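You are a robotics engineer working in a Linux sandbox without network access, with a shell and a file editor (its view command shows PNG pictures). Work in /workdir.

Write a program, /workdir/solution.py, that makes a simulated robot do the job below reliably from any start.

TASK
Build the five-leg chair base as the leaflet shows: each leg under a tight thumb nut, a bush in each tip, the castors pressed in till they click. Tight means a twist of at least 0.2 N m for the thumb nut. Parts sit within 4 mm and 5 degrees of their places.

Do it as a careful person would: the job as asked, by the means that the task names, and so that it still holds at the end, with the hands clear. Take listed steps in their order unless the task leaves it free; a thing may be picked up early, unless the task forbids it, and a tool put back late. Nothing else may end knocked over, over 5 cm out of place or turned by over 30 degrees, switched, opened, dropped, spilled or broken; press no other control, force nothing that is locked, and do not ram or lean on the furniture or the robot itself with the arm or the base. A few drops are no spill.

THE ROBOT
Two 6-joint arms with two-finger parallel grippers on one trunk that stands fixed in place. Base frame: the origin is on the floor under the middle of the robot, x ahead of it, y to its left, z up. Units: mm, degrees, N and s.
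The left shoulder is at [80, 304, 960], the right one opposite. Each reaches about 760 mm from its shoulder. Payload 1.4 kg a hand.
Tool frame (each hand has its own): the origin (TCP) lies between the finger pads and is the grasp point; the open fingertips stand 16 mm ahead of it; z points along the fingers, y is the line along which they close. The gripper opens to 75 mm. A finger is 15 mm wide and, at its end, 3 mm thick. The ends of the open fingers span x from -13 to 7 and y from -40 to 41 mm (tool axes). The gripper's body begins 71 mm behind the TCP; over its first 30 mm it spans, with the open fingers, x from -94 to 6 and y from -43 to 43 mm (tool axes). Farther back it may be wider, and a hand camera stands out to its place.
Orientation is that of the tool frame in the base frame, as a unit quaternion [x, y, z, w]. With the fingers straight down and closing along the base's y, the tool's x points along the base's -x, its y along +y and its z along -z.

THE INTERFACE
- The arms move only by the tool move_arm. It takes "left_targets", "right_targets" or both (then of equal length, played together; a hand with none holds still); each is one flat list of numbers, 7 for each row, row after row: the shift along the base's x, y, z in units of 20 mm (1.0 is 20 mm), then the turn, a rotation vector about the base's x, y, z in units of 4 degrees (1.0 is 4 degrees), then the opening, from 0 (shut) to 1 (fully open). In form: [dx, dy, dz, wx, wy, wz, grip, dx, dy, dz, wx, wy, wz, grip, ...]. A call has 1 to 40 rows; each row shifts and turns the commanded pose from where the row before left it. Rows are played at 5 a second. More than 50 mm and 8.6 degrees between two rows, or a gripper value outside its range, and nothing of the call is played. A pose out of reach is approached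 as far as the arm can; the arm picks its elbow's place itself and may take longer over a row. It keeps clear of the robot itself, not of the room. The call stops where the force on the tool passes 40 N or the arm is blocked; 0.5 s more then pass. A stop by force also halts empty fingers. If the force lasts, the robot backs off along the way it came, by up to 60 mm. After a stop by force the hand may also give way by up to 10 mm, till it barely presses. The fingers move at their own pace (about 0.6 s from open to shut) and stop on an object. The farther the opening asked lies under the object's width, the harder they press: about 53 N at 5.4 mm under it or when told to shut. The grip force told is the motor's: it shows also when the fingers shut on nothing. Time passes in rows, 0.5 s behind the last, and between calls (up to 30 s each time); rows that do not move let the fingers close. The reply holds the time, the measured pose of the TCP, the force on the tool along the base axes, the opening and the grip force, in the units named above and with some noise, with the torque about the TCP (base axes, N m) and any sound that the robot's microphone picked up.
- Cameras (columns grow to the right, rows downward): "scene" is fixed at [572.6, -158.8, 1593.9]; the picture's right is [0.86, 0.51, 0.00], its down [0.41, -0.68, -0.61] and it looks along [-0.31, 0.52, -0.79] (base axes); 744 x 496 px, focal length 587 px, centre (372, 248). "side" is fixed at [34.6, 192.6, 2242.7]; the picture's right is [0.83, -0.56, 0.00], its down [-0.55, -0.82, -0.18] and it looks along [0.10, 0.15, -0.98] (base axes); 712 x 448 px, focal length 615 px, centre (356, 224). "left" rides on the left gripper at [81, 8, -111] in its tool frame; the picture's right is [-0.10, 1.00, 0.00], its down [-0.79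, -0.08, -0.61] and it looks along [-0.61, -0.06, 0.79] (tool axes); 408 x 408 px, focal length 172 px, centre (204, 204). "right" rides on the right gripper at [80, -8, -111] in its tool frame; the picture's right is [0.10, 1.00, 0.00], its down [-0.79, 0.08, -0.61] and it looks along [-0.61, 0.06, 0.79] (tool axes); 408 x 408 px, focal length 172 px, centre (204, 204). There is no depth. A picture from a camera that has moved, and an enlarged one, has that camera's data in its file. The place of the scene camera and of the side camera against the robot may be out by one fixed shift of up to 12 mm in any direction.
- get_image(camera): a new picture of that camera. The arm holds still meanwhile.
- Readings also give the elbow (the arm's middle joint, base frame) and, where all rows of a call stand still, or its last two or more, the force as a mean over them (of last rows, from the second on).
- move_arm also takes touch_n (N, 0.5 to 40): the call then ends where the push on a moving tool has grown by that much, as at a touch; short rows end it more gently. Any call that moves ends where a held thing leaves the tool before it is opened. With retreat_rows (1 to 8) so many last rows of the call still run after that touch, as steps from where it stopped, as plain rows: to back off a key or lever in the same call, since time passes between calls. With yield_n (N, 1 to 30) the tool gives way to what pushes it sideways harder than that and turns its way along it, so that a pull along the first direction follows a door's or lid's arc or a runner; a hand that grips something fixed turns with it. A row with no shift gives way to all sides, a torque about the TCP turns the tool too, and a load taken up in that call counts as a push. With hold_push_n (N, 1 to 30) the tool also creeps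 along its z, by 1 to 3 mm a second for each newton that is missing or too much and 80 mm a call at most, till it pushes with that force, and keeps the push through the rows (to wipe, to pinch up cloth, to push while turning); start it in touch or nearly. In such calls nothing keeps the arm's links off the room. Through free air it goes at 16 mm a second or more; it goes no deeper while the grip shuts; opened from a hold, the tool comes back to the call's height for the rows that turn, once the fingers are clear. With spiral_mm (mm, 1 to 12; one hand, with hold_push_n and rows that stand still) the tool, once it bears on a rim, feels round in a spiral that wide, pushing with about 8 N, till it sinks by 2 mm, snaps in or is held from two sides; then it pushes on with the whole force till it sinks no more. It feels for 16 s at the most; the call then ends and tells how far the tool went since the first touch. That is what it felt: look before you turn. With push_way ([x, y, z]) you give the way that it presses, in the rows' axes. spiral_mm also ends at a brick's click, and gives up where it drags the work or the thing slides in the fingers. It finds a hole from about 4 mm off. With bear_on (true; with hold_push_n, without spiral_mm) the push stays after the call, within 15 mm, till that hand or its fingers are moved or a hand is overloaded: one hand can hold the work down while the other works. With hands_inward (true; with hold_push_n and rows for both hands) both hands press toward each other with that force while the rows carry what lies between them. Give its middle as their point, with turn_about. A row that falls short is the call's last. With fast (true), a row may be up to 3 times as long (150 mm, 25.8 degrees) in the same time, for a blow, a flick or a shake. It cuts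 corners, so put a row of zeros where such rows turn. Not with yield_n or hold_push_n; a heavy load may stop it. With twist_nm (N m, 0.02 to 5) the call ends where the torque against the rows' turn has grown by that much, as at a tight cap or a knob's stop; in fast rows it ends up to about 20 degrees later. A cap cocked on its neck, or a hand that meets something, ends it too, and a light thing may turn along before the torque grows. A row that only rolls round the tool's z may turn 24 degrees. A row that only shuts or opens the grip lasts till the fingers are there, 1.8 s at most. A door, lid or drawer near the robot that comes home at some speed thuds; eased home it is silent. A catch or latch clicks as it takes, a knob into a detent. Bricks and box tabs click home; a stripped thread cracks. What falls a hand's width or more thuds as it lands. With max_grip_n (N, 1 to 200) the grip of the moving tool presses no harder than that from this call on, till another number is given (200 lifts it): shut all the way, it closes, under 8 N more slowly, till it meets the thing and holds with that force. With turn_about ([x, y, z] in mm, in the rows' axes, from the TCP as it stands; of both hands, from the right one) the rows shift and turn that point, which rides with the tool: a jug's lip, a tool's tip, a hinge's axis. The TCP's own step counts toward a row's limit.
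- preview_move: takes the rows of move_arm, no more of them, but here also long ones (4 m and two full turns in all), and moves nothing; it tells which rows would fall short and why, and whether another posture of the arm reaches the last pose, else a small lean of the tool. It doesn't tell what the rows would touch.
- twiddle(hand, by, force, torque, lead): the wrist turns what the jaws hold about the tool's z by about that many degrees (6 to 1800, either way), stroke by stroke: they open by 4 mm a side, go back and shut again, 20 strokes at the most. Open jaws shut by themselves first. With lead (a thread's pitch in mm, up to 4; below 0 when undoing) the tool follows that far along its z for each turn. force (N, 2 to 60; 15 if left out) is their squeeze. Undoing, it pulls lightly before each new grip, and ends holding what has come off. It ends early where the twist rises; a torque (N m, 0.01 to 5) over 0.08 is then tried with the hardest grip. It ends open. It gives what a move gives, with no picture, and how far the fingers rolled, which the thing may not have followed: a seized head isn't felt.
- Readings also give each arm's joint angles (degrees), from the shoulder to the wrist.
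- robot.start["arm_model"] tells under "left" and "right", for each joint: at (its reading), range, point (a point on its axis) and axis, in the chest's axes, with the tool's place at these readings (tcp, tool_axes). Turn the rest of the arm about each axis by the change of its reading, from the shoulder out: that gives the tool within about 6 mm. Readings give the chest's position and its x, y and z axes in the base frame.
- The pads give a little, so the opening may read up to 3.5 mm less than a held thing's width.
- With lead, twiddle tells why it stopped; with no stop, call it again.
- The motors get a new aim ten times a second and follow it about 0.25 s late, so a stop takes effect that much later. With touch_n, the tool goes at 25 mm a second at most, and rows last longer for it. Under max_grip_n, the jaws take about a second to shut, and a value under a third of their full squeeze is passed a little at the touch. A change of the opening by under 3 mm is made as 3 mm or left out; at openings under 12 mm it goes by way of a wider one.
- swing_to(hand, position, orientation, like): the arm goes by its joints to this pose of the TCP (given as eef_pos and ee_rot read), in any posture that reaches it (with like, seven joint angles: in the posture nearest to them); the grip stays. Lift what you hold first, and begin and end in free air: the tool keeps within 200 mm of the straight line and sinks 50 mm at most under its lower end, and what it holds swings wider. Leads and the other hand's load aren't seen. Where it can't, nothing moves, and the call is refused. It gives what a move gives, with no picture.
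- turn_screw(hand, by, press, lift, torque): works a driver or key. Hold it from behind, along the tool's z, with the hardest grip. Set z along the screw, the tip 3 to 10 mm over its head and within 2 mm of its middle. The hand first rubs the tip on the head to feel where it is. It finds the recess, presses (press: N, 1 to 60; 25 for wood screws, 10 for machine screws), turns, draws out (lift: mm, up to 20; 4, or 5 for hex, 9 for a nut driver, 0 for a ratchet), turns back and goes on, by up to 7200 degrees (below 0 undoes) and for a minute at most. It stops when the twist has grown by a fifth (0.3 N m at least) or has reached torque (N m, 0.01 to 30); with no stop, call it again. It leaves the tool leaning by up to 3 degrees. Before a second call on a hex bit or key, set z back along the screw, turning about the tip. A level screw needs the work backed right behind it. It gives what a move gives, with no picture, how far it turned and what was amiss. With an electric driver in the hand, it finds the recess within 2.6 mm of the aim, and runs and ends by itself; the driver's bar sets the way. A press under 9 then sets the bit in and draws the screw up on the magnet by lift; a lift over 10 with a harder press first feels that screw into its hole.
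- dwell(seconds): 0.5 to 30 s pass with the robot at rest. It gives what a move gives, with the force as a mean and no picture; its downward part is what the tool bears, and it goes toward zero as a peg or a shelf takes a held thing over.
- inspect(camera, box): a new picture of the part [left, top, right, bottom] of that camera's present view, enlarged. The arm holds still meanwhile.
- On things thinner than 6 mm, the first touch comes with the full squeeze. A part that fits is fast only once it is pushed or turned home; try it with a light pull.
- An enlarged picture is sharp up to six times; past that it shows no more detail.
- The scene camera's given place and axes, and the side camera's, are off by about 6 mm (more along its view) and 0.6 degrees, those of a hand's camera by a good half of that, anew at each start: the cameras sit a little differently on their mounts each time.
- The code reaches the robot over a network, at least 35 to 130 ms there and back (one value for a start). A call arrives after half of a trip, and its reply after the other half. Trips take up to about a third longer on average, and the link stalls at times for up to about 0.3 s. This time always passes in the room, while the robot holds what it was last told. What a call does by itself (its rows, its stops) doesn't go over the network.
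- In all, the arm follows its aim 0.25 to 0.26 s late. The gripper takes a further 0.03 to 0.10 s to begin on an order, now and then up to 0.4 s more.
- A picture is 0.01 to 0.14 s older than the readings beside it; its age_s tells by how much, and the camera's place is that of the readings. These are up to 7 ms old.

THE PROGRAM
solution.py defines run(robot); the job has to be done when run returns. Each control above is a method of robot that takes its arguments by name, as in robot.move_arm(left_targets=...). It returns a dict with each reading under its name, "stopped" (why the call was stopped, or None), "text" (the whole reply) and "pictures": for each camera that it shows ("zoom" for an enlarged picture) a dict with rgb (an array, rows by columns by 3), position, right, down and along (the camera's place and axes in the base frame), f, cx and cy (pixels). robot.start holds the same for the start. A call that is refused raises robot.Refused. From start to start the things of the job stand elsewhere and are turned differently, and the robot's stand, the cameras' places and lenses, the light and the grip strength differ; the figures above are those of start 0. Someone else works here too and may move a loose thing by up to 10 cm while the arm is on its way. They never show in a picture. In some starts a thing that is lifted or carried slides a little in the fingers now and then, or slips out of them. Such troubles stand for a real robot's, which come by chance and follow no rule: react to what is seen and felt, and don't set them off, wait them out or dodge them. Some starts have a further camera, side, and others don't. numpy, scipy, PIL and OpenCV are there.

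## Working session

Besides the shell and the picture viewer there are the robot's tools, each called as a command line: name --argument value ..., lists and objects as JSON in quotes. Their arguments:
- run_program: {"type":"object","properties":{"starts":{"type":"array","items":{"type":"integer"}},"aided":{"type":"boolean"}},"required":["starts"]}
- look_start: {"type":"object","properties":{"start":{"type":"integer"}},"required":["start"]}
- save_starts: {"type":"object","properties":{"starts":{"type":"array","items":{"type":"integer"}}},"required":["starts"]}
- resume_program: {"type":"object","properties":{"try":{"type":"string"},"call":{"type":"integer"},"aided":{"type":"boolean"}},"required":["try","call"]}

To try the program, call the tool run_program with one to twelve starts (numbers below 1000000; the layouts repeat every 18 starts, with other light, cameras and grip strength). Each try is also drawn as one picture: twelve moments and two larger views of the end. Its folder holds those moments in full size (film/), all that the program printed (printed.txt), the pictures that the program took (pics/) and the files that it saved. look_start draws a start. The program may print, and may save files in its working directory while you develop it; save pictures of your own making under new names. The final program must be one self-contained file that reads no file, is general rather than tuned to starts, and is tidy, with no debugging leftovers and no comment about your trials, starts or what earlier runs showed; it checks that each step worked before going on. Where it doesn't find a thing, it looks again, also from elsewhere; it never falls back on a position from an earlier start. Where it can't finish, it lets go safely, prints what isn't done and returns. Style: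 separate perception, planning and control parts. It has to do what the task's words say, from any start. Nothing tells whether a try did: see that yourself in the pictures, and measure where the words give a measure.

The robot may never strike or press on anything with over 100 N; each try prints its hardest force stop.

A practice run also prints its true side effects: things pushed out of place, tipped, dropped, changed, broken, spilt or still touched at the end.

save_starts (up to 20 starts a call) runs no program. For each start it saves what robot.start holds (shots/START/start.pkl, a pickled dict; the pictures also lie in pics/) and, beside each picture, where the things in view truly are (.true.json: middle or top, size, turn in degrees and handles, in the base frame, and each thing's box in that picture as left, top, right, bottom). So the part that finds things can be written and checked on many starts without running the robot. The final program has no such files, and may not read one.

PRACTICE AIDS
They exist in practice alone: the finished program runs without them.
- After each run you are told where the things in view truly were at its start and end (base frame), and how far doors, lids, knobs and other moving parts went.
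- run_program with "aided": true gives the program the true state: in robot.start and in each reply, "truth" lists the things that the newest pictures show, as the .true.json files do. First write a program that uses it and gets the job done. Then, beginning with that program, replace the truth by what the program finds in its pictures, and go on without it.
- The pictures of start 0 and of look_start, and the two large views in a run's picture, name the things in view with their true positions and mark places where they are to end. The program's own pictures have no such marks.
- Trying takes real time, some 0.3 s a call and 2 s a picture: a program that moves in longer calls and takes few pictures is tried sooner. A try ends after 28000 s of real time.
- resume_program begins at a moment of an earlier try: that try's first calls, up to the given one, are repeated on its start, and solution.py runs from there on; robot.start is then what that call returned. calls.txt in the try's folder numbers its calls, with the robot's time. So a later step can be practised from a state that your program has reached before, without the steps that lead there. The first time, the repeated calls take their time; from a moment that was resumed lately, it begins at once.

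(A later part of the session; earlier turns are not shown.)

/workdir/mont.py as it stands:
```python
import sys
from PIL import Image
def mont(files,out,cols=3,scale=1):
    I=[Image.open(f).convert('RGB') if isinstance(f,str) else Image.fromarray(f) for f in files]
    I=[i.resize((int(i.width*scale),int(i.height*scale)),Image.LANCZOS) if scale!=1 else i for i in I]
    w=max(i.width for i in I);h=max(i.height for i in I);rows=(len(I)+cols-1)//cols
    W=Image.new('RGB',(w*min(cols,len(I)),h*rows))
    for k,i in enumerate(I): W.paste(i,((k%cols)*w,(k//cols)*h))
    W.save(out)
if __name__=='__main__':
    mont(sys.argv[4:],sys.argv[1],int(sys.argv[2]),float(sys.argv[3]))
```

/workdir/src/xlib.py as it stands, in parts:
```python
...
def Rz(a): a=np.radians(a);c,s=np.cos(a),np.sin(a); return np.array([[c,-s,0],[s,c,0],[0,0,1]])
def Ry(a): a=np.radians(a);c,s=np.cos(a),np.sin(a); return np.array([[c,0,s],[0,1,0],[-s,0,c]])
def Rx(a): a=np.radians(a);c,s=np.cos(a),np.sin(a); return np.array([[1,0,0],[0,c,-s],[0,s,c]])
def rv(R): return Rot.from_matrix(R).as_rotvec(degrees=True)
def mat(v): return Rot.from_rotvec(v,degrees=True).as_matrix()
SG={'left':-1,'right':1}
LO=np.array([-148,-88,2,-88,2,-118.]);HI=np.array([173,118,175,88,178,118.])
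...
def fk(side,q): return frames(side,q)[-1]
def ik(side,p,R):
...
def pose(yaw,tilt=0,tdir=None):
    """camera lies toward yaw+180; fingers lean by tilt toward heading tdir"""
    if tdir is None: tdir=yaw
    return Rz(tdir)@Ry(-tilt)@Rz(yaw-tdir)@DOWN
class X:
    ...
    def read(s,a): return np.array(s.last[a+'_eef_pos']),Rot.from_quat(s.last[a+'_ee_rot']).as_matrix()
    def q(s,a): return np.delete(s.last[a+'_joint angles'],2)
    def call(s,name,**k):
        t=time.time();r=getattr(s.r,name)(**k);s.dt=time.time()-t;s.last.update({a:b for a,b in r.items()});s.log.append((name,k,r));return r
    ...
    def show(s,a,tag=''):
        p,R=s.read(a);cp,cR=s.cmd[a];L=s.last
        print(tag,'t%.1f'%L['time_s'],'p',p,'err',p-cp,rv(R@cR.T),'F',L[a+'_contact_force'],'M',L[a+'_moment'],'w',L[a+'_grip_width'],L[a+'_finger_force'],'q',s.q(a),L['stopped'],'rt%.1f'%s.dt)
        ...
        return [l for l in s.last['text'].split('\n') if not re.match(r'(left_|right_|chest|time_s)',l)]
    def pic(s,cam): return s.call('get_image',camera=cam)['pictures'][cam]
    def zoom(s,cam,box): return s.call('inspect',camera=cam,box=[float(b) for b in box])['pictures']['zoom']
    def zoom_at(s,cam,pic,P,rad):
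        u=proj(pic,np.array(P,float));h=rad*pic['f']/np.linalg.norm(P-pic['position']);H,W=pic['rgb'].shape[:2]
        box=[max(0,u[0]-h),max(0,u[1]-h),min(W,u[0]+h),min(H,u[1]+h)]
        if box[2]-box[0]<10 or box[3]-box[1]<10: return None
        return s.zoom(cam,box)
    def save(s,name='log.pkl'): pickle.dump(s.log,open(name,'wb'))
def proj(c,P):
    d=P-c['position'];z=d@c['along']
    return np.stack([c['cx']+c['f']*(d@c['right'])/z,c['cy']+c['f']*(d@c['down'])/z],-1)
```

View /workdir/v/a.png

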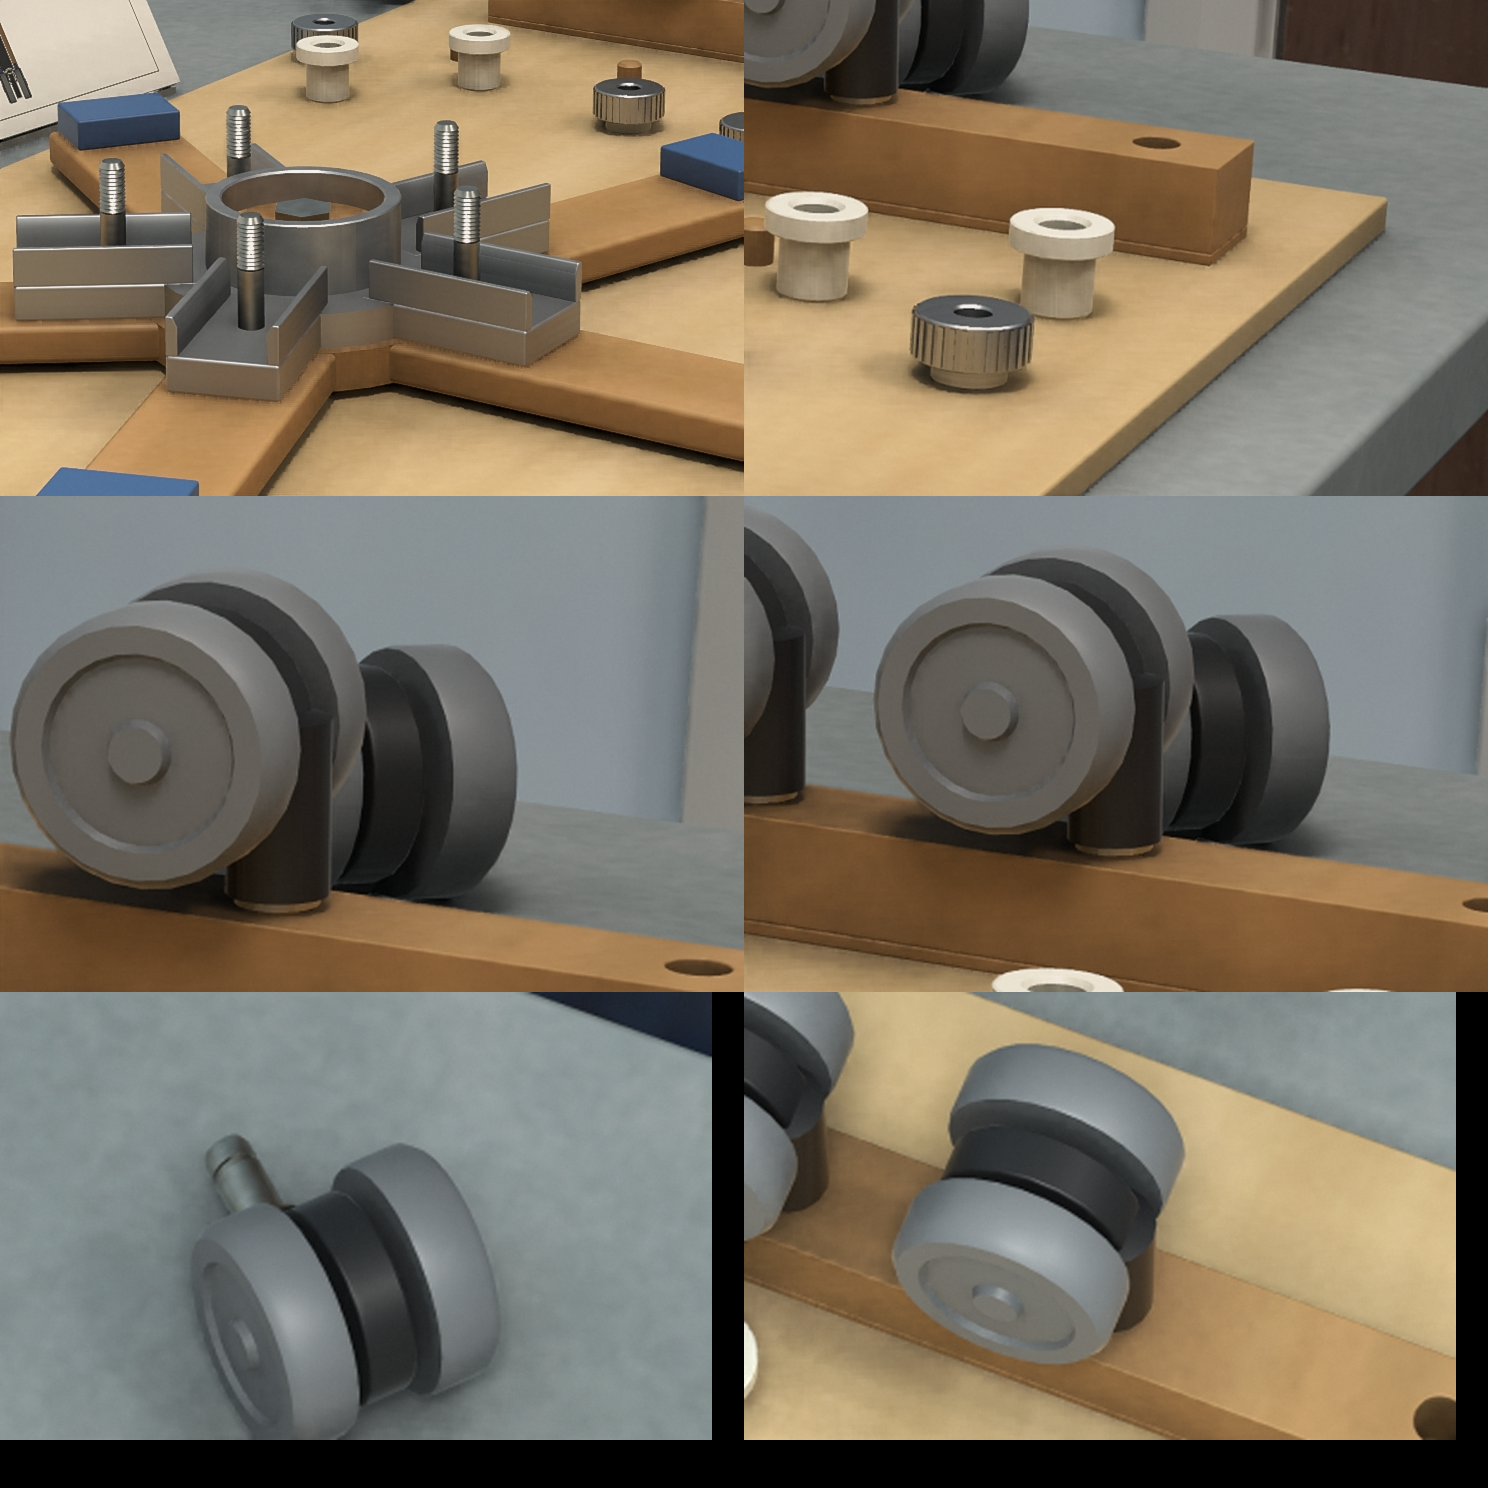

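View /workdir/v/b.png

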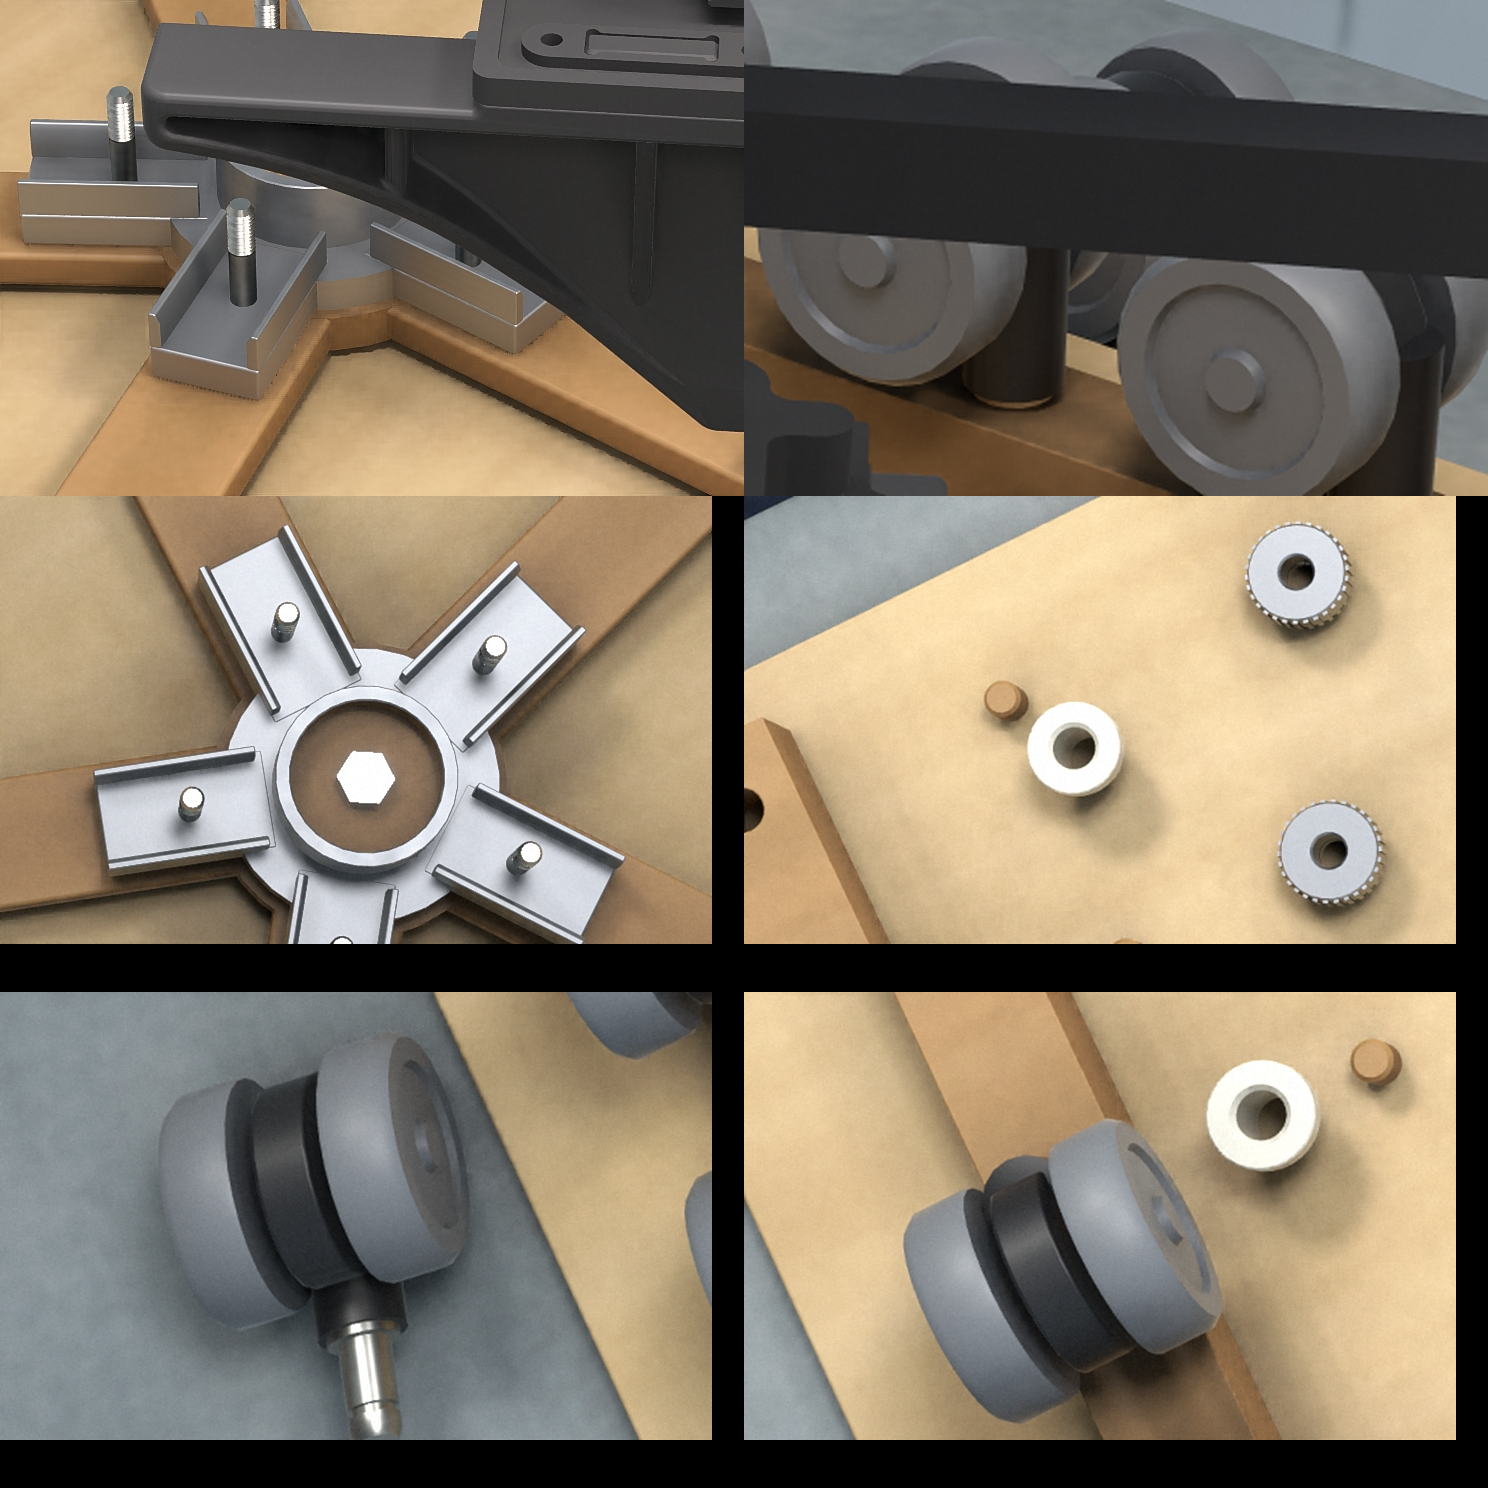

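```bash
cd /workdir; cat > src/geo.py <<'E'
"""Offline edge fitter, used to measure the parts."""
import numpy as np, cv2, pickle
from xlib import *
from scipy.optimize import least_squares
def cam_R(c): return np.array([c['right'],c['down'],c['along']]).T
def ortho(R):
    u,s,v=np.linalg.svd(R);return u@v
def moved(c,d,pivot):
    R=mat(d[3:]);o=dict(c);M=R@ortho(cam_R(c));o['position']=pivot+R@(c['position']-pivot)+d[:3]
    o['right'],o['down'],o['along']=M.T;return o
class Model:
    def __init__(s,eye): s.P=[];s.T=[];s.tag=[];s.sol=[];s.eye=eye;s.p=np.zeros(3);s.R=np.eye(3)
    def at(s,p,R): s.p=np.array(p,float);s.R=R
    def add(s,P,T,tag): s.P.append(s.p+P@s.R.T);s.T.append(T@s.R.T);s.tag+=[tag]*len(P)
    def line(s,a,b,n,tag):
        a=np.array(a,float);b=np.array(b,float);t=(np.arange(n)+1)/(n+1)
        s.add(a+t[:,None]*(b-a),np.tile((b-a)/np.linalg.norm(b-a),(n,1)),tag)
    def circle(s,x,y,z,r,n,tag):
        t=np.arange(n)*2*np.pi/n;s.add(np.c_[x+r*np.cos(t),y+r*np.sin(t),z+0*t],np.c_[-np.sin(t),np.cos(t),0*t],tag)
    def sil(s,x,y,z0,z1,r,n,tag):
        e=s.R.T@(s.eye-s.p)-[x,y,0];d=np.hypot(e[0],e[1]);a=np.arctan2(e[1],e[0]);b=np.arccos(min(1,r/d))
        for t in (a+b,a-b): s.line([x+r*np.cos(t),y+r*np.sin(t),z0],[x+r*np.cos(t),y+r*np.sin(t),z1],n,tag)
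    def sbox(s,x0,x1,y0,y1,z0,z1): s.sol.append(('b',s.p,s.R,np.array([x0,y0,z0]),np.array([x1,y1,z1])))
    def scyl(s,x,y,z0,z1,r): s.sol.append(('c',s.p+s.R@[x,y,0],s.R,z0,z1,r))
    def box(s,x0,x1,y0,y1,z0,z1,n,tag,bottom=True):
        s.sbox(x0,x1,y0,y1,z0,z1)
        for z in (z0,z1) if bottom else (z1,):
            for y in (y0,y1): s.line([x0,y,z],[x1,y,z],n[0],tag)
            for x in (x0,x1): s.line([x,y0,z],[x,y1,z],n[1],tag)
        for x in (x0,x1):
            for y in (y0,y1): s.line([x,y,z0],[x,y,z1],n[2],tag)
    def cyl(s,x,y,z0,z1,r,n,tag):
        s.scyl(x,y,z0,z1,r);s.circle(x,y,z0,r,n,tag);s.circle(x,y,z1,r,n,tag);s.sil(x,y,z0,z1,r,4,tag)
    def pts(s): return np.concatenate(s.P),np.concatenate(s.T)
    def visible(s,P):
        vis=np.ones(len(P),bool);m=0.15
        for so in s.sol:
            o=(P-so[1])@so[2];d=(s.eye-P)@so[2];d=np.where(abs(d)<1e-9,1e-9,d)
            if so[0]=='b':
                a=(so[3]+m-o)/d;b=(so[4]-m-o)/d;t0=np.minimum(a,b).max(1);t1=np.maximum(a,b).min(1)
            else:
                a=(so[3]+m-o[:,2])/d[:,2];b=(so[4]-m-o[:,2])/d[:,2];A=(d[:,:2]**2).sum(1);B=(o[:,:2]*d[:,:2]).sum(1);C=(o[:,:2]**2).sum(1)-(so[5]-m)**2
                D=B*B-A*C;q=np.sqrt(np.maximum(D,0));t0=np.maximum(np.minimum(a,b),(-B-q)/A);t1=np.where(D>0,np.minimum(np.maximum(a,b),(-B+q)/A),-1)
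            vis&=~((t1>t0)&(t1>0)&(t0<1))
        return vis
def feat(rgb):
    f=np.log(rgb.astype(np.float32)+20);L=f.mean(2);return cv2.GaussianBlur(np.dstack([L,1.2*(f[...,0]-f[...,2])]),(0,0),.7)
def measure(c,F,m,rad):
    P,T=m.pts();u=proj(c,P)-.5;t=proj(c,P+.1*T)-.5-u;t/=np.linalg.norm(t,axis=1)[:,None]+1e-12;n=np.c_[-t[:,1],t[:,0]]
    H,W=F.shape[:2];ok=m.visible(P)&(u[:,0]>rad)&(u[:,0]<W-rad)&(u[:,1]>rad)&(u[:,1]<H-rad)&((P-c['position'])@c['along']>20)
    if 'mask' in c: ok[ok]&=~c['mask'][u[ok,1].astype(int),u[ok,0].astype(int)]
    idx=np.where(ok)[0];s=np.arange(-rad-1,rad+1.1,.5)
    if not len(idx): return idx,u[idx],n[idx],np.zeros(0)
    g=0
    for k in(-1.5,0,1.5):
        G=(u[idx,None]+k*t[idx,None]+s[None,:,None]*n[idx,None]).astype(np.float32);g=g+cv2.remap(F,G[...,0],G[...,1],cv2.INTER_LINEAR)/3
    d=np.linalg.norm(g[:,2:]-g[:,:-2],axis=2);ss=s[1:-1]
    pk=(d[:,1:-1]>=d[:,2:])&(d[:,1:-1]>=d[:,:-2]);sc=pk*np.sqrt(d[:,1:-1])*np.exp(-.5*(ss[1:-1]/(.6*rad))**2);j=sc.argmax(1)+1;r=np.arange(len(idx))
    a,b,cc=d[r,j-1],d[r,j],d[r,j+1];off=ss[j]+.25*(a-cc)/np.minimum(a-2*b+cc,-1e-9);w=np.clip((b-.025)/.06,0,1)*(sc.max(1)>0)
    k=w>0
    return idx[k],(u[idx]+off[:,None]*n[idx]+.5)[k],n[idx][k],w[k]
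def overlay(c,m,scale=2,col=(255,0,255)):
    P,T=m.pts();v=m.visible(P)&((P-c['position'])@c['along']>20);im=cv2.resize(c['rgb'],None,fx=scale,fy=scale,interpolation=cv2.INTER_CUBIC)
    for u in proj(c,P[v])*scale-.5:
        if abs(u).max()<5000: cv2.circle(im,(int(u[0]*16),int(u[1]*16)),16,col,-1,cv2.LINE_AA,4)
    return im
def bundle(views,build,G,free,rads,prior=(10,3)):
    """views: dicts with pic, group, pivot, and the arguments of build"""
    groups=sorted(set(v['group'] for v in views));D={g:next((v['d0'] for v in views if v['group']==g and 'd0' in v),np.zeros(6)) for g in groups}
    for v in views: v['F']=feat(v['pic']['rgb'])
    for rad,fr in rads:
        fr=free if fr else []
        M=[]
        for v in views:
            c=moved(v['pic'],D[v['group']],v['pivot']);v['cam']=c;M.append(measure(c,v['F'],build(G,v,c['position']),rad))
        for it in range(3):
            nP=len(fr)+6*len(groups);A=np.zeros((nP,nP));b=np.zeros(nP);tot=[]
            for v,(idx,u,n,w) in zip(views,M):
                if not len(idx): continue
                d=D[v['group']];c=moved(v['pic'],d,v['pivot']);P=build(G,v,c['position']).pts()[0][idx]
                f=lambda c,P:((proj(c,P)-u)*n).sum(1)
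                r=f(c,P);J=np.zeros((len(r),nP));o=len(fr)+6*groups.index(v['group'])
                for k in range(6): J[:,o+k]=(f(moved(v['pic'],d+np.eye(6)[k]*1e-3,v['pivot']),P)-r)/1e-3
                if it==0: v['Jg']=[(f(c,build({**G,k:G[k]+1e-3},v,c['position']).pts()[0][idx])-r)/1e-3 for k in fr]
                for k in range(len(fr)): J[:,k]=v['Jg'][k]
                ww=w/(1+(r/max(.5,rad/5))**2);A+=J.T@(J*ww[:,None]);b-=J.T@(ww*r);tot+=list(r);v['rms']=np.median(abs(r))
            lam=np.r_[[.3]*len(fr),np.tile([1/prior[0]**2]*3+[1/prior[1]**2]*3,len(groups))];x0=np.r_[np.zeros(len(fr)),np.concatenate([D[g] for g in groups])]
            x=np.linalg.solve(A+np.diag(lam),b-lam*x0)
            for k,key in enumerate(fr): G[key]+=x[k]
            for k,g in enumerate(groups): D[g]=D[g]+x[len(fr)+6*k:][:6]
        print('rad',rad,'median',np.median(np.abs(tot)).round(2),len(tot))
    for v in views: v['cam']=moved(v['pic'],D[v['group']],v['pivot']);v['d0']=D[v['group']]
    return D
def pictures(run):
    log=pickle.load(open(run+'/log.pkl','rb'));out=[];state=dict(log[0][2])
    for i,(name,k,r) in enumerate(log):
        state.update(r)
        if name in('get_image','inspect'):
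            pic=r['pictures'][k['camera'] if name=='get_image' else 'zoom'];out.append(dict(i=i,camera=k['camera'],zoom=name=='inspect',pic=dict(pic),state=dict(state)))
    return log,out
E
cat > fit1.py <<'E'
import sys;sys.path.insert(0,'src')
from geo import *
from mont import mont
G=dict(starR=200.,starW=20.,starZ0=4.,starZ1=14.,padR0=172.,padR1=196.,padW=17.,padZ=24.,chR0=35.,chR1=90.,chW=16.,chIn=13.,chZ=24.,wallZ=36.,studR=58.,studZ=60.,studr=4.,ringR=30.,ringIn=26.,ringZ=46.,discR=45.,
  bx0=-200.,bx1=200.,by0=-450.,by1=450.,bz=9.,rx0=-170.,rx1=175.,ry0=-395.,ry1=-365.,rz=22.)
def hub(m,G,p,yaw):
    g=type('g',(),G)
    for k in range(5):
        m.at(p,Rz(yaw+72*k))
        m.sbox(30,g.starR,-g.starW,g.starW,g.starZ0,g.starZ1)
        for y in(-g.starW,g.starW):
            for z in (g.starZ0,g.starZ1): m.line([50,y,z],[g.starR,y,z],14,'star')
        for z in (g.starZ0,g.starZ1): m.line([g.starR,-g.starW,z],[g.starR,g.starW,z],5,'star')
        m.box(g.padR0,g.padR1,-g.padW,g.padW,g.starZ1,g.padZ,(5,6,2),'pad')
        m.sbox(30,g.chR1,-g.chW,g.chW,g.starZ1,g.chZ)
        for z in(g.starZ1,g.chZ): m.line([g.chR1,-g.chW,z],[g.chR1,g.chW,z],6,'ch')
        for s in(-1,1):
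            m.line([45,s*g.chW,g.starZ1],[g.chR1,s*g.chW,g.starZ1],6,'ch')
            m.sbox(g.chR0,g.chR1,min(s*g.chW,s*g.chIn),max(s*g.chW,s*g.chIn),g.chZ,g.wallZ)
            m.line([g.chR0,s*g.chW,g.wallZ],[g.chR1,s*g.chW,g.wallZ],8,'ch');m.line([g.chR0,s*g.chIn,g.wallZ],[g.chR1,s*g.chIn,g.wallZ],8,'ch')
            m.line([g.chR1,s*g.chW,g.starZ1],[g.chR1,s*g.chW,g.wallZ],4,'ch');m.line([g.chR0,s*g.chW,g.chZ],[g.chR0,s*g.chW,g.wallZ],3,'ch')
        m.scyl(g.studR,0,g.chZ,g.studZ-1,g.studr);m.sil(g.studR,0,g.chZ,g.studZ-2,g.studr,8,'stud');m.circle(g.studR,0,g.studZ,g.studr-1,8,'stud');m.circle(g.studR,0,g.chZ,g.studr,8,'stud')
    m.scyl(0,0,g.chZ,g.ringZ,g.ringR);m.circle(0,0,g.ringZ,g.ringR,40,'ring');m.circle(0,0,g.ringZ,g.ringIn,40,'ring');m.circle(0,0,g.chZ,g.discR,60,'ring');m.scyl(0,0,4,g.chZ,g.discR)
def build(G,v,eye):
    m=Model(eye);g=type('g',(),G);hub(m,G,v['hub'],180);m.at(v['hub'],np.eye(3))
    if v.get('board'):
        m.box(g.bx0,g.bx1,g.by0,g.by1,-g.bz,0,(30,60,1),'board');m.box(g.rx0,g.rx1,g.ry0,g.ry1,0,g.rz,(30,5,4),'rack')
    return m
if __name__=='__main__':
    V=[]
    for run in ['006_start3','006_start16','006_start11']:
        log,pics=pictures('runs/'+run);h=np.array(log[0][2]['truth'][0]['centre'])-[0,0,30]
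        for p in pics:
            if p['i'] in(4,5,13,14) and not(run.endswith('11') and p['camera']=='scene'): V.append(dict(p,hub=h,pivot=h,group=run+p['camera']))
    # coarse shift from blue pads
    for v in V:
        if v['i'] in(5,14):
            rgb=v['pic']['rgb'].astype(int);b=((rgb[...,2]-rgb[...,0])>.25*rgb[...,2]+12).astype(np.uint8);n,l,st,ce=cv2.connectedComponentsWithStats(b);ce=ce[1:][st[1:,4]>200]
            U=proj(v['pic'],np.array([v['hub']+Rz(180+72*k)@[184,0,22] for k in range(5)]));dd=[ce[np.linalg.norm(ce-u,axis=1).argmin()]-u for u in U];d=np.median(dd,0);c=v['pic'];z=np.linalg.norm(v['hub']-c['position'])/c['f']
            v['d0']=np.r_[-(d[0]*c['right']+d[1]*c['down'])*z,0,0,0];print(v['group'],d)
    D=bundle(V,build,G,[k for k in G if k[0] not in 'br' or k.startswith('ring')],[(10,0),(8,1),(8,1),(5,1),(5,1),(3,1),(3,1),(2,1)])
    print({k:round(float(v),2) for k,v in G.items()});print(D)
    pickle.dump((G,D),open('fit1.pkl','wb'))
    mont([overlay(v['cam'],build(G,v,v['cam']['position']),1) for v in [V[0],V[1],V[4],V[5],V[8],V[9]]],'v/a.png',2)
E
time python3 fit1.py
```

```text
006_start3scene [ 5.29 26.06]
006_start3side [22.12 -4.93]
006_start16scene [-25.01  -2.83]
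006_start16side [-25.26   1.74]
006_start11side [-0.31 23.08]
rad 10 median 1.72 7087
rad 8 median 0.8 7088
rad 8 median 0.49 7159
rad 5 median 0.36 7187
rad 5 median 0.35 7202
rad 3 median 0.31 7179
rad 3 median 0.31 7186
rad 2 median 0.29 7098
{'starR': 198.2, 'starW': 21.84, 'starZ0': 1.61, 'starZ1': 12.8, 'padR0': 172.73, 'padR1': 198.3, 'padW': 18.8, 'padZ': 23.21, 'chR0': 34.19, 'chR1': 87.84, 'chW': 16.66, 'chIn': 14.74, 'chZ': 23.77, 'wallZ': 35.41, 'studR': 58.16, 'studZ': 57.86, 'studr': 3.89, 'ringR': 29.64, 'ringIn': 25.12, 'ringZ': 45.25, 'discR': 46.16, 'bx0': -200.0, 'bx1': 200.0, 'by0': -450.0, 'by1': 450.0, 'bz': 9.0, 'rx0': -170.0, 'rx1': 175.0, 'ry0': -395.0, 'ry1': -365.0, 'rz': 22.0}
{'006_start11side': array([-19.57,   7.46,  -0.93,  -0.31,  -0.33,   0.14]), '006_start16scene': array([-26.75,   2.81,   4.4 ,  -0.28,  -0.06,  -0.23]), '006_start16side': array([-19.77, -10.27,   1.23,  -0.11,   0.  ,  -0.15]), '006_start3scene': array([-10.65,  17.99,   8.51,   0.55,  -0.28,  -0.09]), '006_start3side': array([-17.33,  11.89,  -5.13,   0.09,   0.06,  -0.06])}
real	0m7.633s
user	0m12.941s
sys	0m0.184s
```

View /workdir/v/a.png

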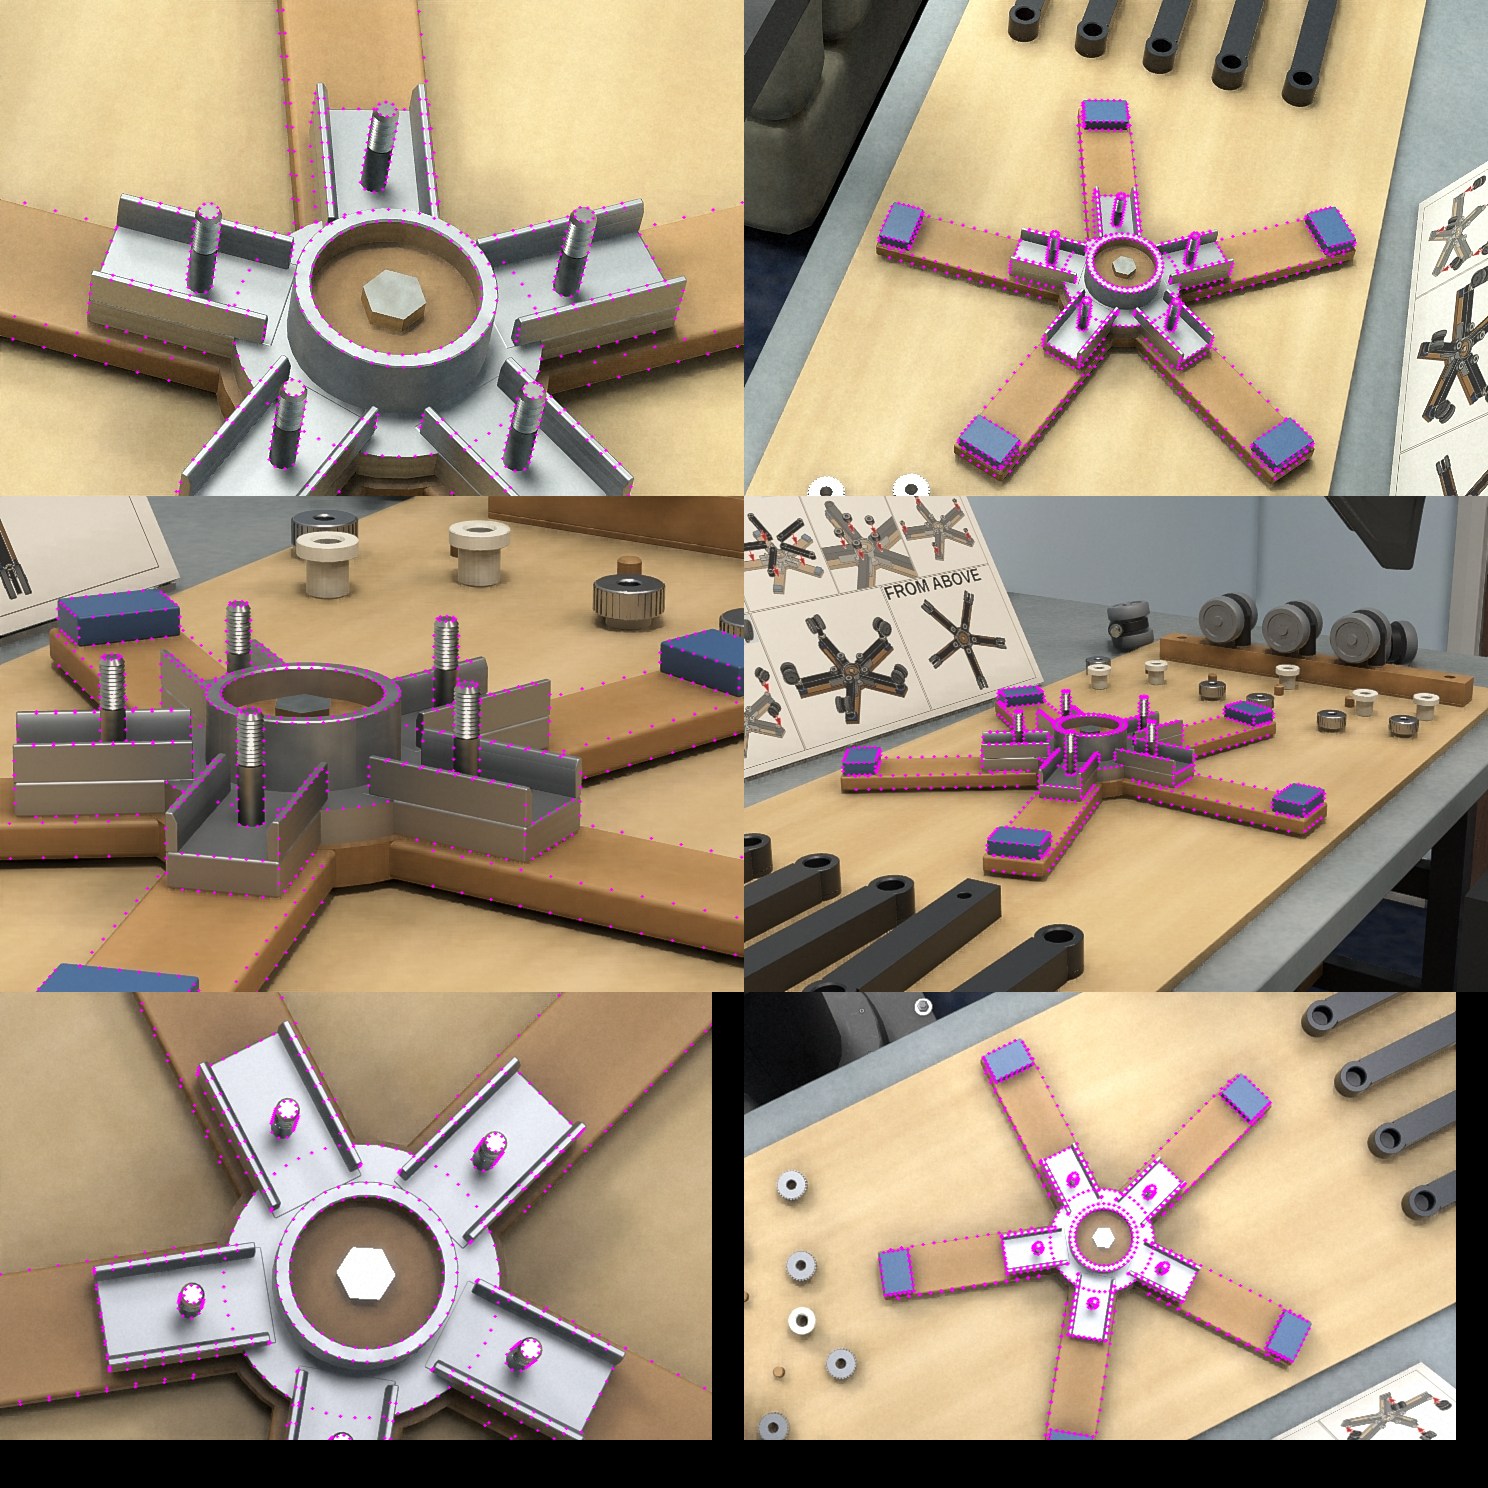

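```bash
cd /workdir; cat > fit2.py <<'E'
import sys;sys.path.insert(0,'src')
from geo import *
from mont import mont
from fit1 import hub
G,D=pickle.load(open('fit1.pkl','rb'))
G.update(hx=12.6,hy=0.,bx0=-205.,bx1=215.,by0=-450.,by1=455.,rx0=-185.,rx1=160.,ry0=-395.,ry1=-365.,rz=22.,rh=5.7,
 L0=-84.,Lw=12.,Lh=22.,Lbx=70.,Lbr=14.,Lbh=22.,Lsr=9.,Lhx=-58.,Lhr=4.7,
 Bfr=12.,Bfz=17.,Bh=22.,Br=8.7,Bin=7.,Nr=13.3,Nz=4.,Nh=16.,Nc=8.,Nin=4.5,Pr=5.,Ph=8.,
 Cr=25.,Cr2=23.,Cy0=8.5,Cy1=24.,Cx=17.,Cz=52.,Cbr=9.,Cbz=1.5,Chr=23.,Chy=7.,Cdr=17.,Ct=3.)
for k in('starZ0','starZ1','padZ','chZ','wallZ','studZ','ringZ'): G[k]+=1.5
def castor(m,g,p,R):
    m.at(p,R);m.scyl(0,0,g.Cbz,30,g.Cbr);m.circle(0,0,g.Cbz,g.Cbr,12,'c');m.sil(0,0,g.Cbz,25,g.Cbr,5,'c')
    for s in(-1,1):
        m.at(p+R@[g.Cx,0,g.Cz-22],R@Rx(90*s));m.scyl(0,0,g.Cy0,g.Cy1,g.Cr2);m.circle(0,0,g.Cy1,g.Cr2,30,'c');m.circle(0,0,g.Cy0,g.Cr2,30,'c');m.circle(0,0,g.Cy1,g.Cdr,20,'c');mid=(g.Cy0+g.Cy1)/2;m.sil(0,0,mid-3,mid+3,g.Cr,3,'c')
        m.scyl(0,0,0,g.Chy,g.Chr);m.sil(0,0,0,g.Chy,g.Chr,3,'c')
def build(G,v,eye):
    m=Model(eye);g=type('g',(),G);h=v['hub'];hub(m,G,h+[g.hx,g.hy,0],180);m.at(h,np.eye(3))
    m.box(g.bx0,g.bx1,g.by0,g.by1,-g.bz,0,(30,60,1),'board');m.box(g.rx0,g.rx1,g.ry0,g.ry1,0,g.rz,(30,5,4),'rack')
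    for k in range(5):
        m.at(h,np.eye(3));m.cyl(-165+76*k,-310,0,g.Ph,g.Pr,10,'peg')
        if k in(0,4): m.circle(-165+76*k,-380,g.rz,g.rh,14,'rack')
        else: castor(m,g,h+[-165+76*k,-380,g.rz],Ry(g.Ct))
    for t in v['truth']:
        c=np.array(t['centre']);c[2]=t['foot_top_z'][0];m.at(c,Rz(t['yaw']))
        if t['name']=='base leg':
            m.sbox(g.L0,g.Lbx,-g.Lw,g.Lw,0,g.Lh)
            for z in(0,g.Lh):
                for y in(-g.Lw,g.Lw): m.line([g.L0,y,z],[60,y,z],12,'leg')
                m.line([g.L0,-g.Lw,z],[g.L0,g.Lw,z],5,'leg')
            m.cyl(g.Lbx,0,0,g.Lbh,g.Lbr,20,'leg');m.circle(g.Lbx,0,g.Lbh,g.Lsr,16,'leg');m.circle(g.Lhx,0,g.Lh,g.Lhr,12,'leg')
        if t['name']=='castor bush' and not t['tilt']:
            m.cyl(0,0,g.Bfz,g.Bh,g.Bfr,20,'b');m.cyl(0,0,0,g.Bfz,g.Br,16,'b');m.circle(0,0,g.Bh,g.Bin,12,'b')
        if t['name']=='thumb nut':
            m.cyl(0,0,g.Nz,g.Nh,g.Nr,20,'b');m.cyl(0,0,0,g.Nz,g.Nc,16,'b');m.circle(0,0,g.Nh,g.Nin,12,'b')
    return m
if __name__=='__main__':
    V=[]
    for run in ['006_start3','006_start16','006_start11']:
        log,pics=pictures('runs/'+run);T=log[0][2]['truth'];h=np.array(T[0]['centre'])-[0,0,30]
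        for p in pics:
            if not(run.endswith('11') and p['camera']=='scene'): V.append(dict(p,hub=h,pivot=h,group=run+p['camera'],truth=T,d0=D[run+p['camera']]+[12.6,0,1.5,0,0,0]))
    hubkeys=list(G)[:20]
    bundle(V,build,G,[],[(4,0),(4,0)])
    D=bundle(V,build,G,[k for k in G if k not in hubkeys],[(12,1),(12,1),(8,1),(8,1),(5,1)])
    D=bundle(V,build,G,list(G),[(5,1),(3,1),(3,1)])
    print({k:round(float(v),2) for k,v in G.items()});print(D)
    pickle.dump((G,D),open('fit2.pkl','wb'))
    mont([overlay(v['cam'],build(G,v,v['cam']['position']),1) for v in [V[0],V[3],V[8],V[22],V[24],V[42]]],'v/a.png',2)
E
time python3 fit2.py
```

```text
rad 4 median 0.54 35668
rad 4 median 0.53 35945
rad 12 median 0.61 36858
rad 12 median 0.52 36135
rad 8 median 0.43 36370
rad 8 median 0.42 36318
rad 5 median 0.36 36486
rad 5 median 0.34 36518
rad 3 median 0.32 36497
rad 3 median 0.31 36482
{'starR': 197.59, 'starW': 21.76, 'starZ0': 3.88, 'starZ1': 15.01, 'padR0': 172.19, 'padR1': 197.65, 'padW': 18.75, 'padZ': 25.44, 'chR0': 34.08, 'chR1': 87.59, 'chW': 16.61, 'chIn': 14.7, 'chZ': 26.03, 'wallZ': 37.68, 'studR': 57.97, 'studZ': 60.03, 'studr': 3.85, 'ringR': 29.57, 'ringIn': 24.93, 'ringZ': 47.4, 'discR': 46.02, 'bx0': -204.87, 'bx1': 204.58, 'by0': -449.6, 'by1': 449.42, 'bz': 8.27, 'rx0': -184.86, 'rx1': 158.77, 'ry0': -394.85, 'ry1': -365.09, 'rz': 24.72, 'hx': 12.95, 'hy': -0.16, 'rh': 5.51, 'L0': -83.29, 'Lw': 12.32, 'Lh': 21.74, 'Lbx': 69.22, 'Lbr': 14.22, 'Lbh': 21.41, 'Lsr': 8.52, 'Lhx': -60.64, 'Lhr': 4.33, 'Bfr': 11.97, 'Bfz': 16.27, 'Bh': 21.52, 'Br': 8.06, 'Bin': 5.3, 'Nr': 12.85, 'Nz': 5.3, 'Nh': 15.4, 'Nc': 8.17, 'Nin': 4.25, 'Pr': 4.77, 'Ph': 8.97, 'Cr': 24.92, 'Cr2': 24.19, 'Cy0': 9.58, 'Cy1': 24.12, 'Cx': 17.56, 'Cz': 53.26, 'Cbr': 8.23, 'Cbz': 1.23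, 'Chr': 21.3, 'Chy': 7.0, 'Cdr': 22.96, 'Ct': 2.69}
{'006_start11side': array([-7.08,  7.82, -2.82, -0.3 , -0.11,  0.15]), '006_start16scene': array([-12.2 ,   0.22,   5.62,  -0.27,  -0.06,  -0.23]), '006_start16side': array([ -5.98, -10.9 ,  -0.27,  -0.07,  -0.04,  -0.14]), '006_start3scene': array([ 2.09, 19.95,  8.14,  0.5 , -0.24, -0.05]), '006_start3side': array([-2.84, 13.95, -6.13,  0.03, -0.01, -0.07])}
real	3m27.598s
user	4m7.050s
sys	0m0.311s
```

View /workdir/v/a.png

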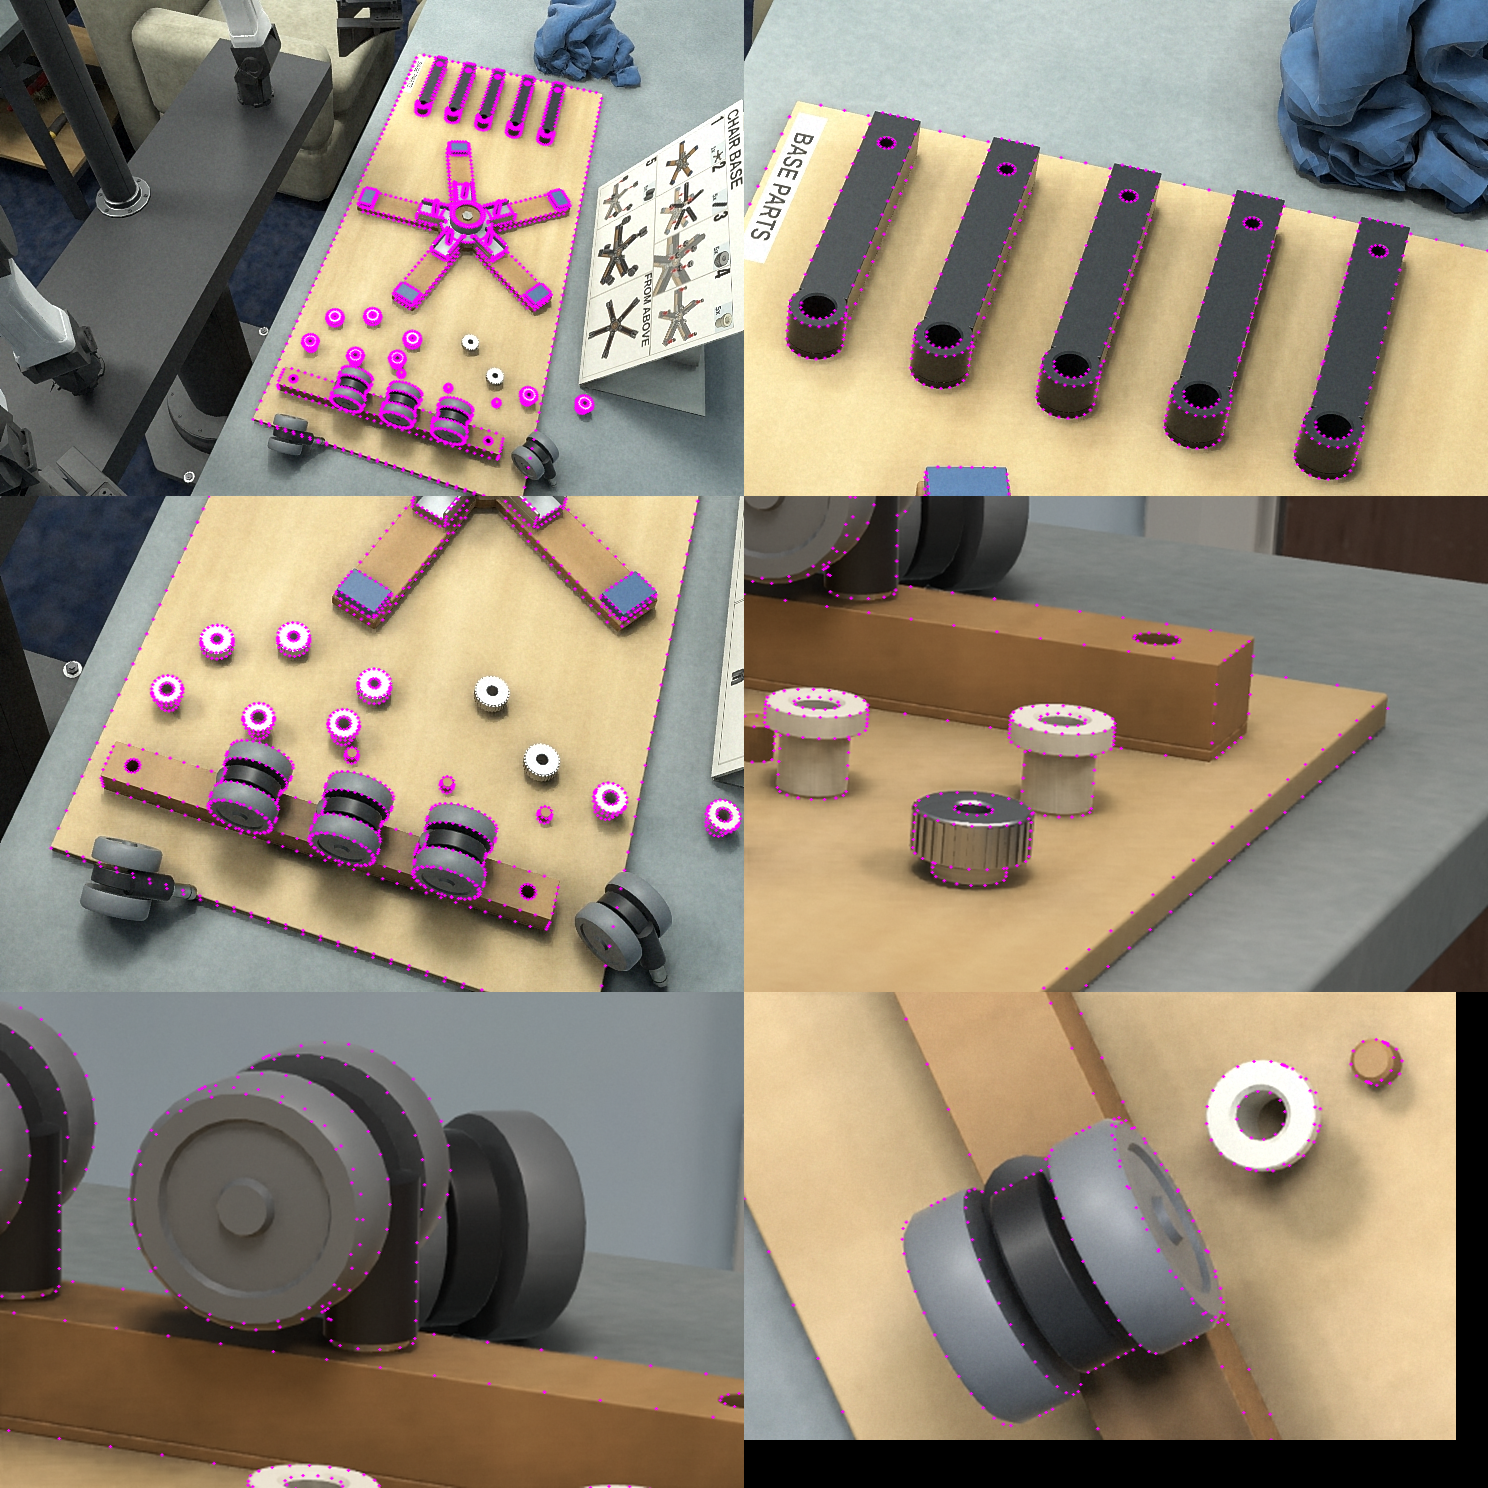

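```bash
cd /workdir; cat > exp3.py <<'E'
def jgo(x,a,q,g=None,speed=1.):
    q0=ik(a,*x.cmd[a]);n=1
    while True:
        P=[fk(a,q0+(q-q0)*k/n) for k in range(n+1)]
        if all(np.linalg.norm(P[k+1][0]-P[k][0])<45*speed and np.linalg.norm(rv(P[k+1][1]@P[k][1].T))<8*speed for k in range(n)): break
        n+=1
    if g is not None: x.g[a]=g
    rows=[list((P[k+1][0]-P[k][0])/20)+list(rv(P[k+1][1]@P[k][1].T)/4)+[x.g[a]] for k in range(n)]
    for i in range(0,len(rows),40): x.call('move_arm',**{a+'_targets':[float(v) for row in rows[i:i+40] for v in row]})
    x.cmd[a]=P[-1];x.log[-1][1]['qcmd']=q;x.log[-1][1]['q0']=q0
def run(robot):
    x=X(robot);T=robot.start['truth'];rng=np.random.default_rng(1)
    hub=np.array(T[0]['centre'])
    jgo(x,'right',ik('right',np.array([250,-520,1000]),pose(-40)))
    a='left'
    for yaw,g in [(25,1),(25,0),(115,0),(115,1),(115,.35),(-65,.35)]:
        jgo(x,a,ik(a,np.array([380,420,900]),pose(yaw)),g=g);x.call('dwell',seconds=.5)
        x.pic(a)
        for cam in('scene','side'): x.zoom_at(cam,robot.start['pictures'][cam],x.read(a)[0]+[0,0,80],150)
    x.g[a]=1
    for a,yr in(('left',(50,500)),('right',(-220,50))):
        n=0
        while n<24:
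            p=np.array([rng.uniform(320,560),rng.uniform(*yr),rng.uniform(870,930)]);h=np.degrees(np.arctan2(p[1]+300*SG[a],p[0]-60))
            R=pose(h+rng.uniform(-100,100),rng.choice([0,0,20,35]),h+rng.uniform(-40,40));q=ik(a,p,R)
            if q is None or (q<LO+8).any() or (q>HI-4).any() or q[2]<35 or (p+R@[81,0,-111])[2]<900: continue
            n+=1;jgo(x,a,q);x.call('dwell',seconds=.5);x.show(a);x.pic(a)
        jgo(x,a,ik(a,np.array([250,-520*SG[a],1000]),pose(-40*SG[a])))
    x.save()
E
cat src/xlib.py exp3.py > solution.py
```

```text
(no output)
```

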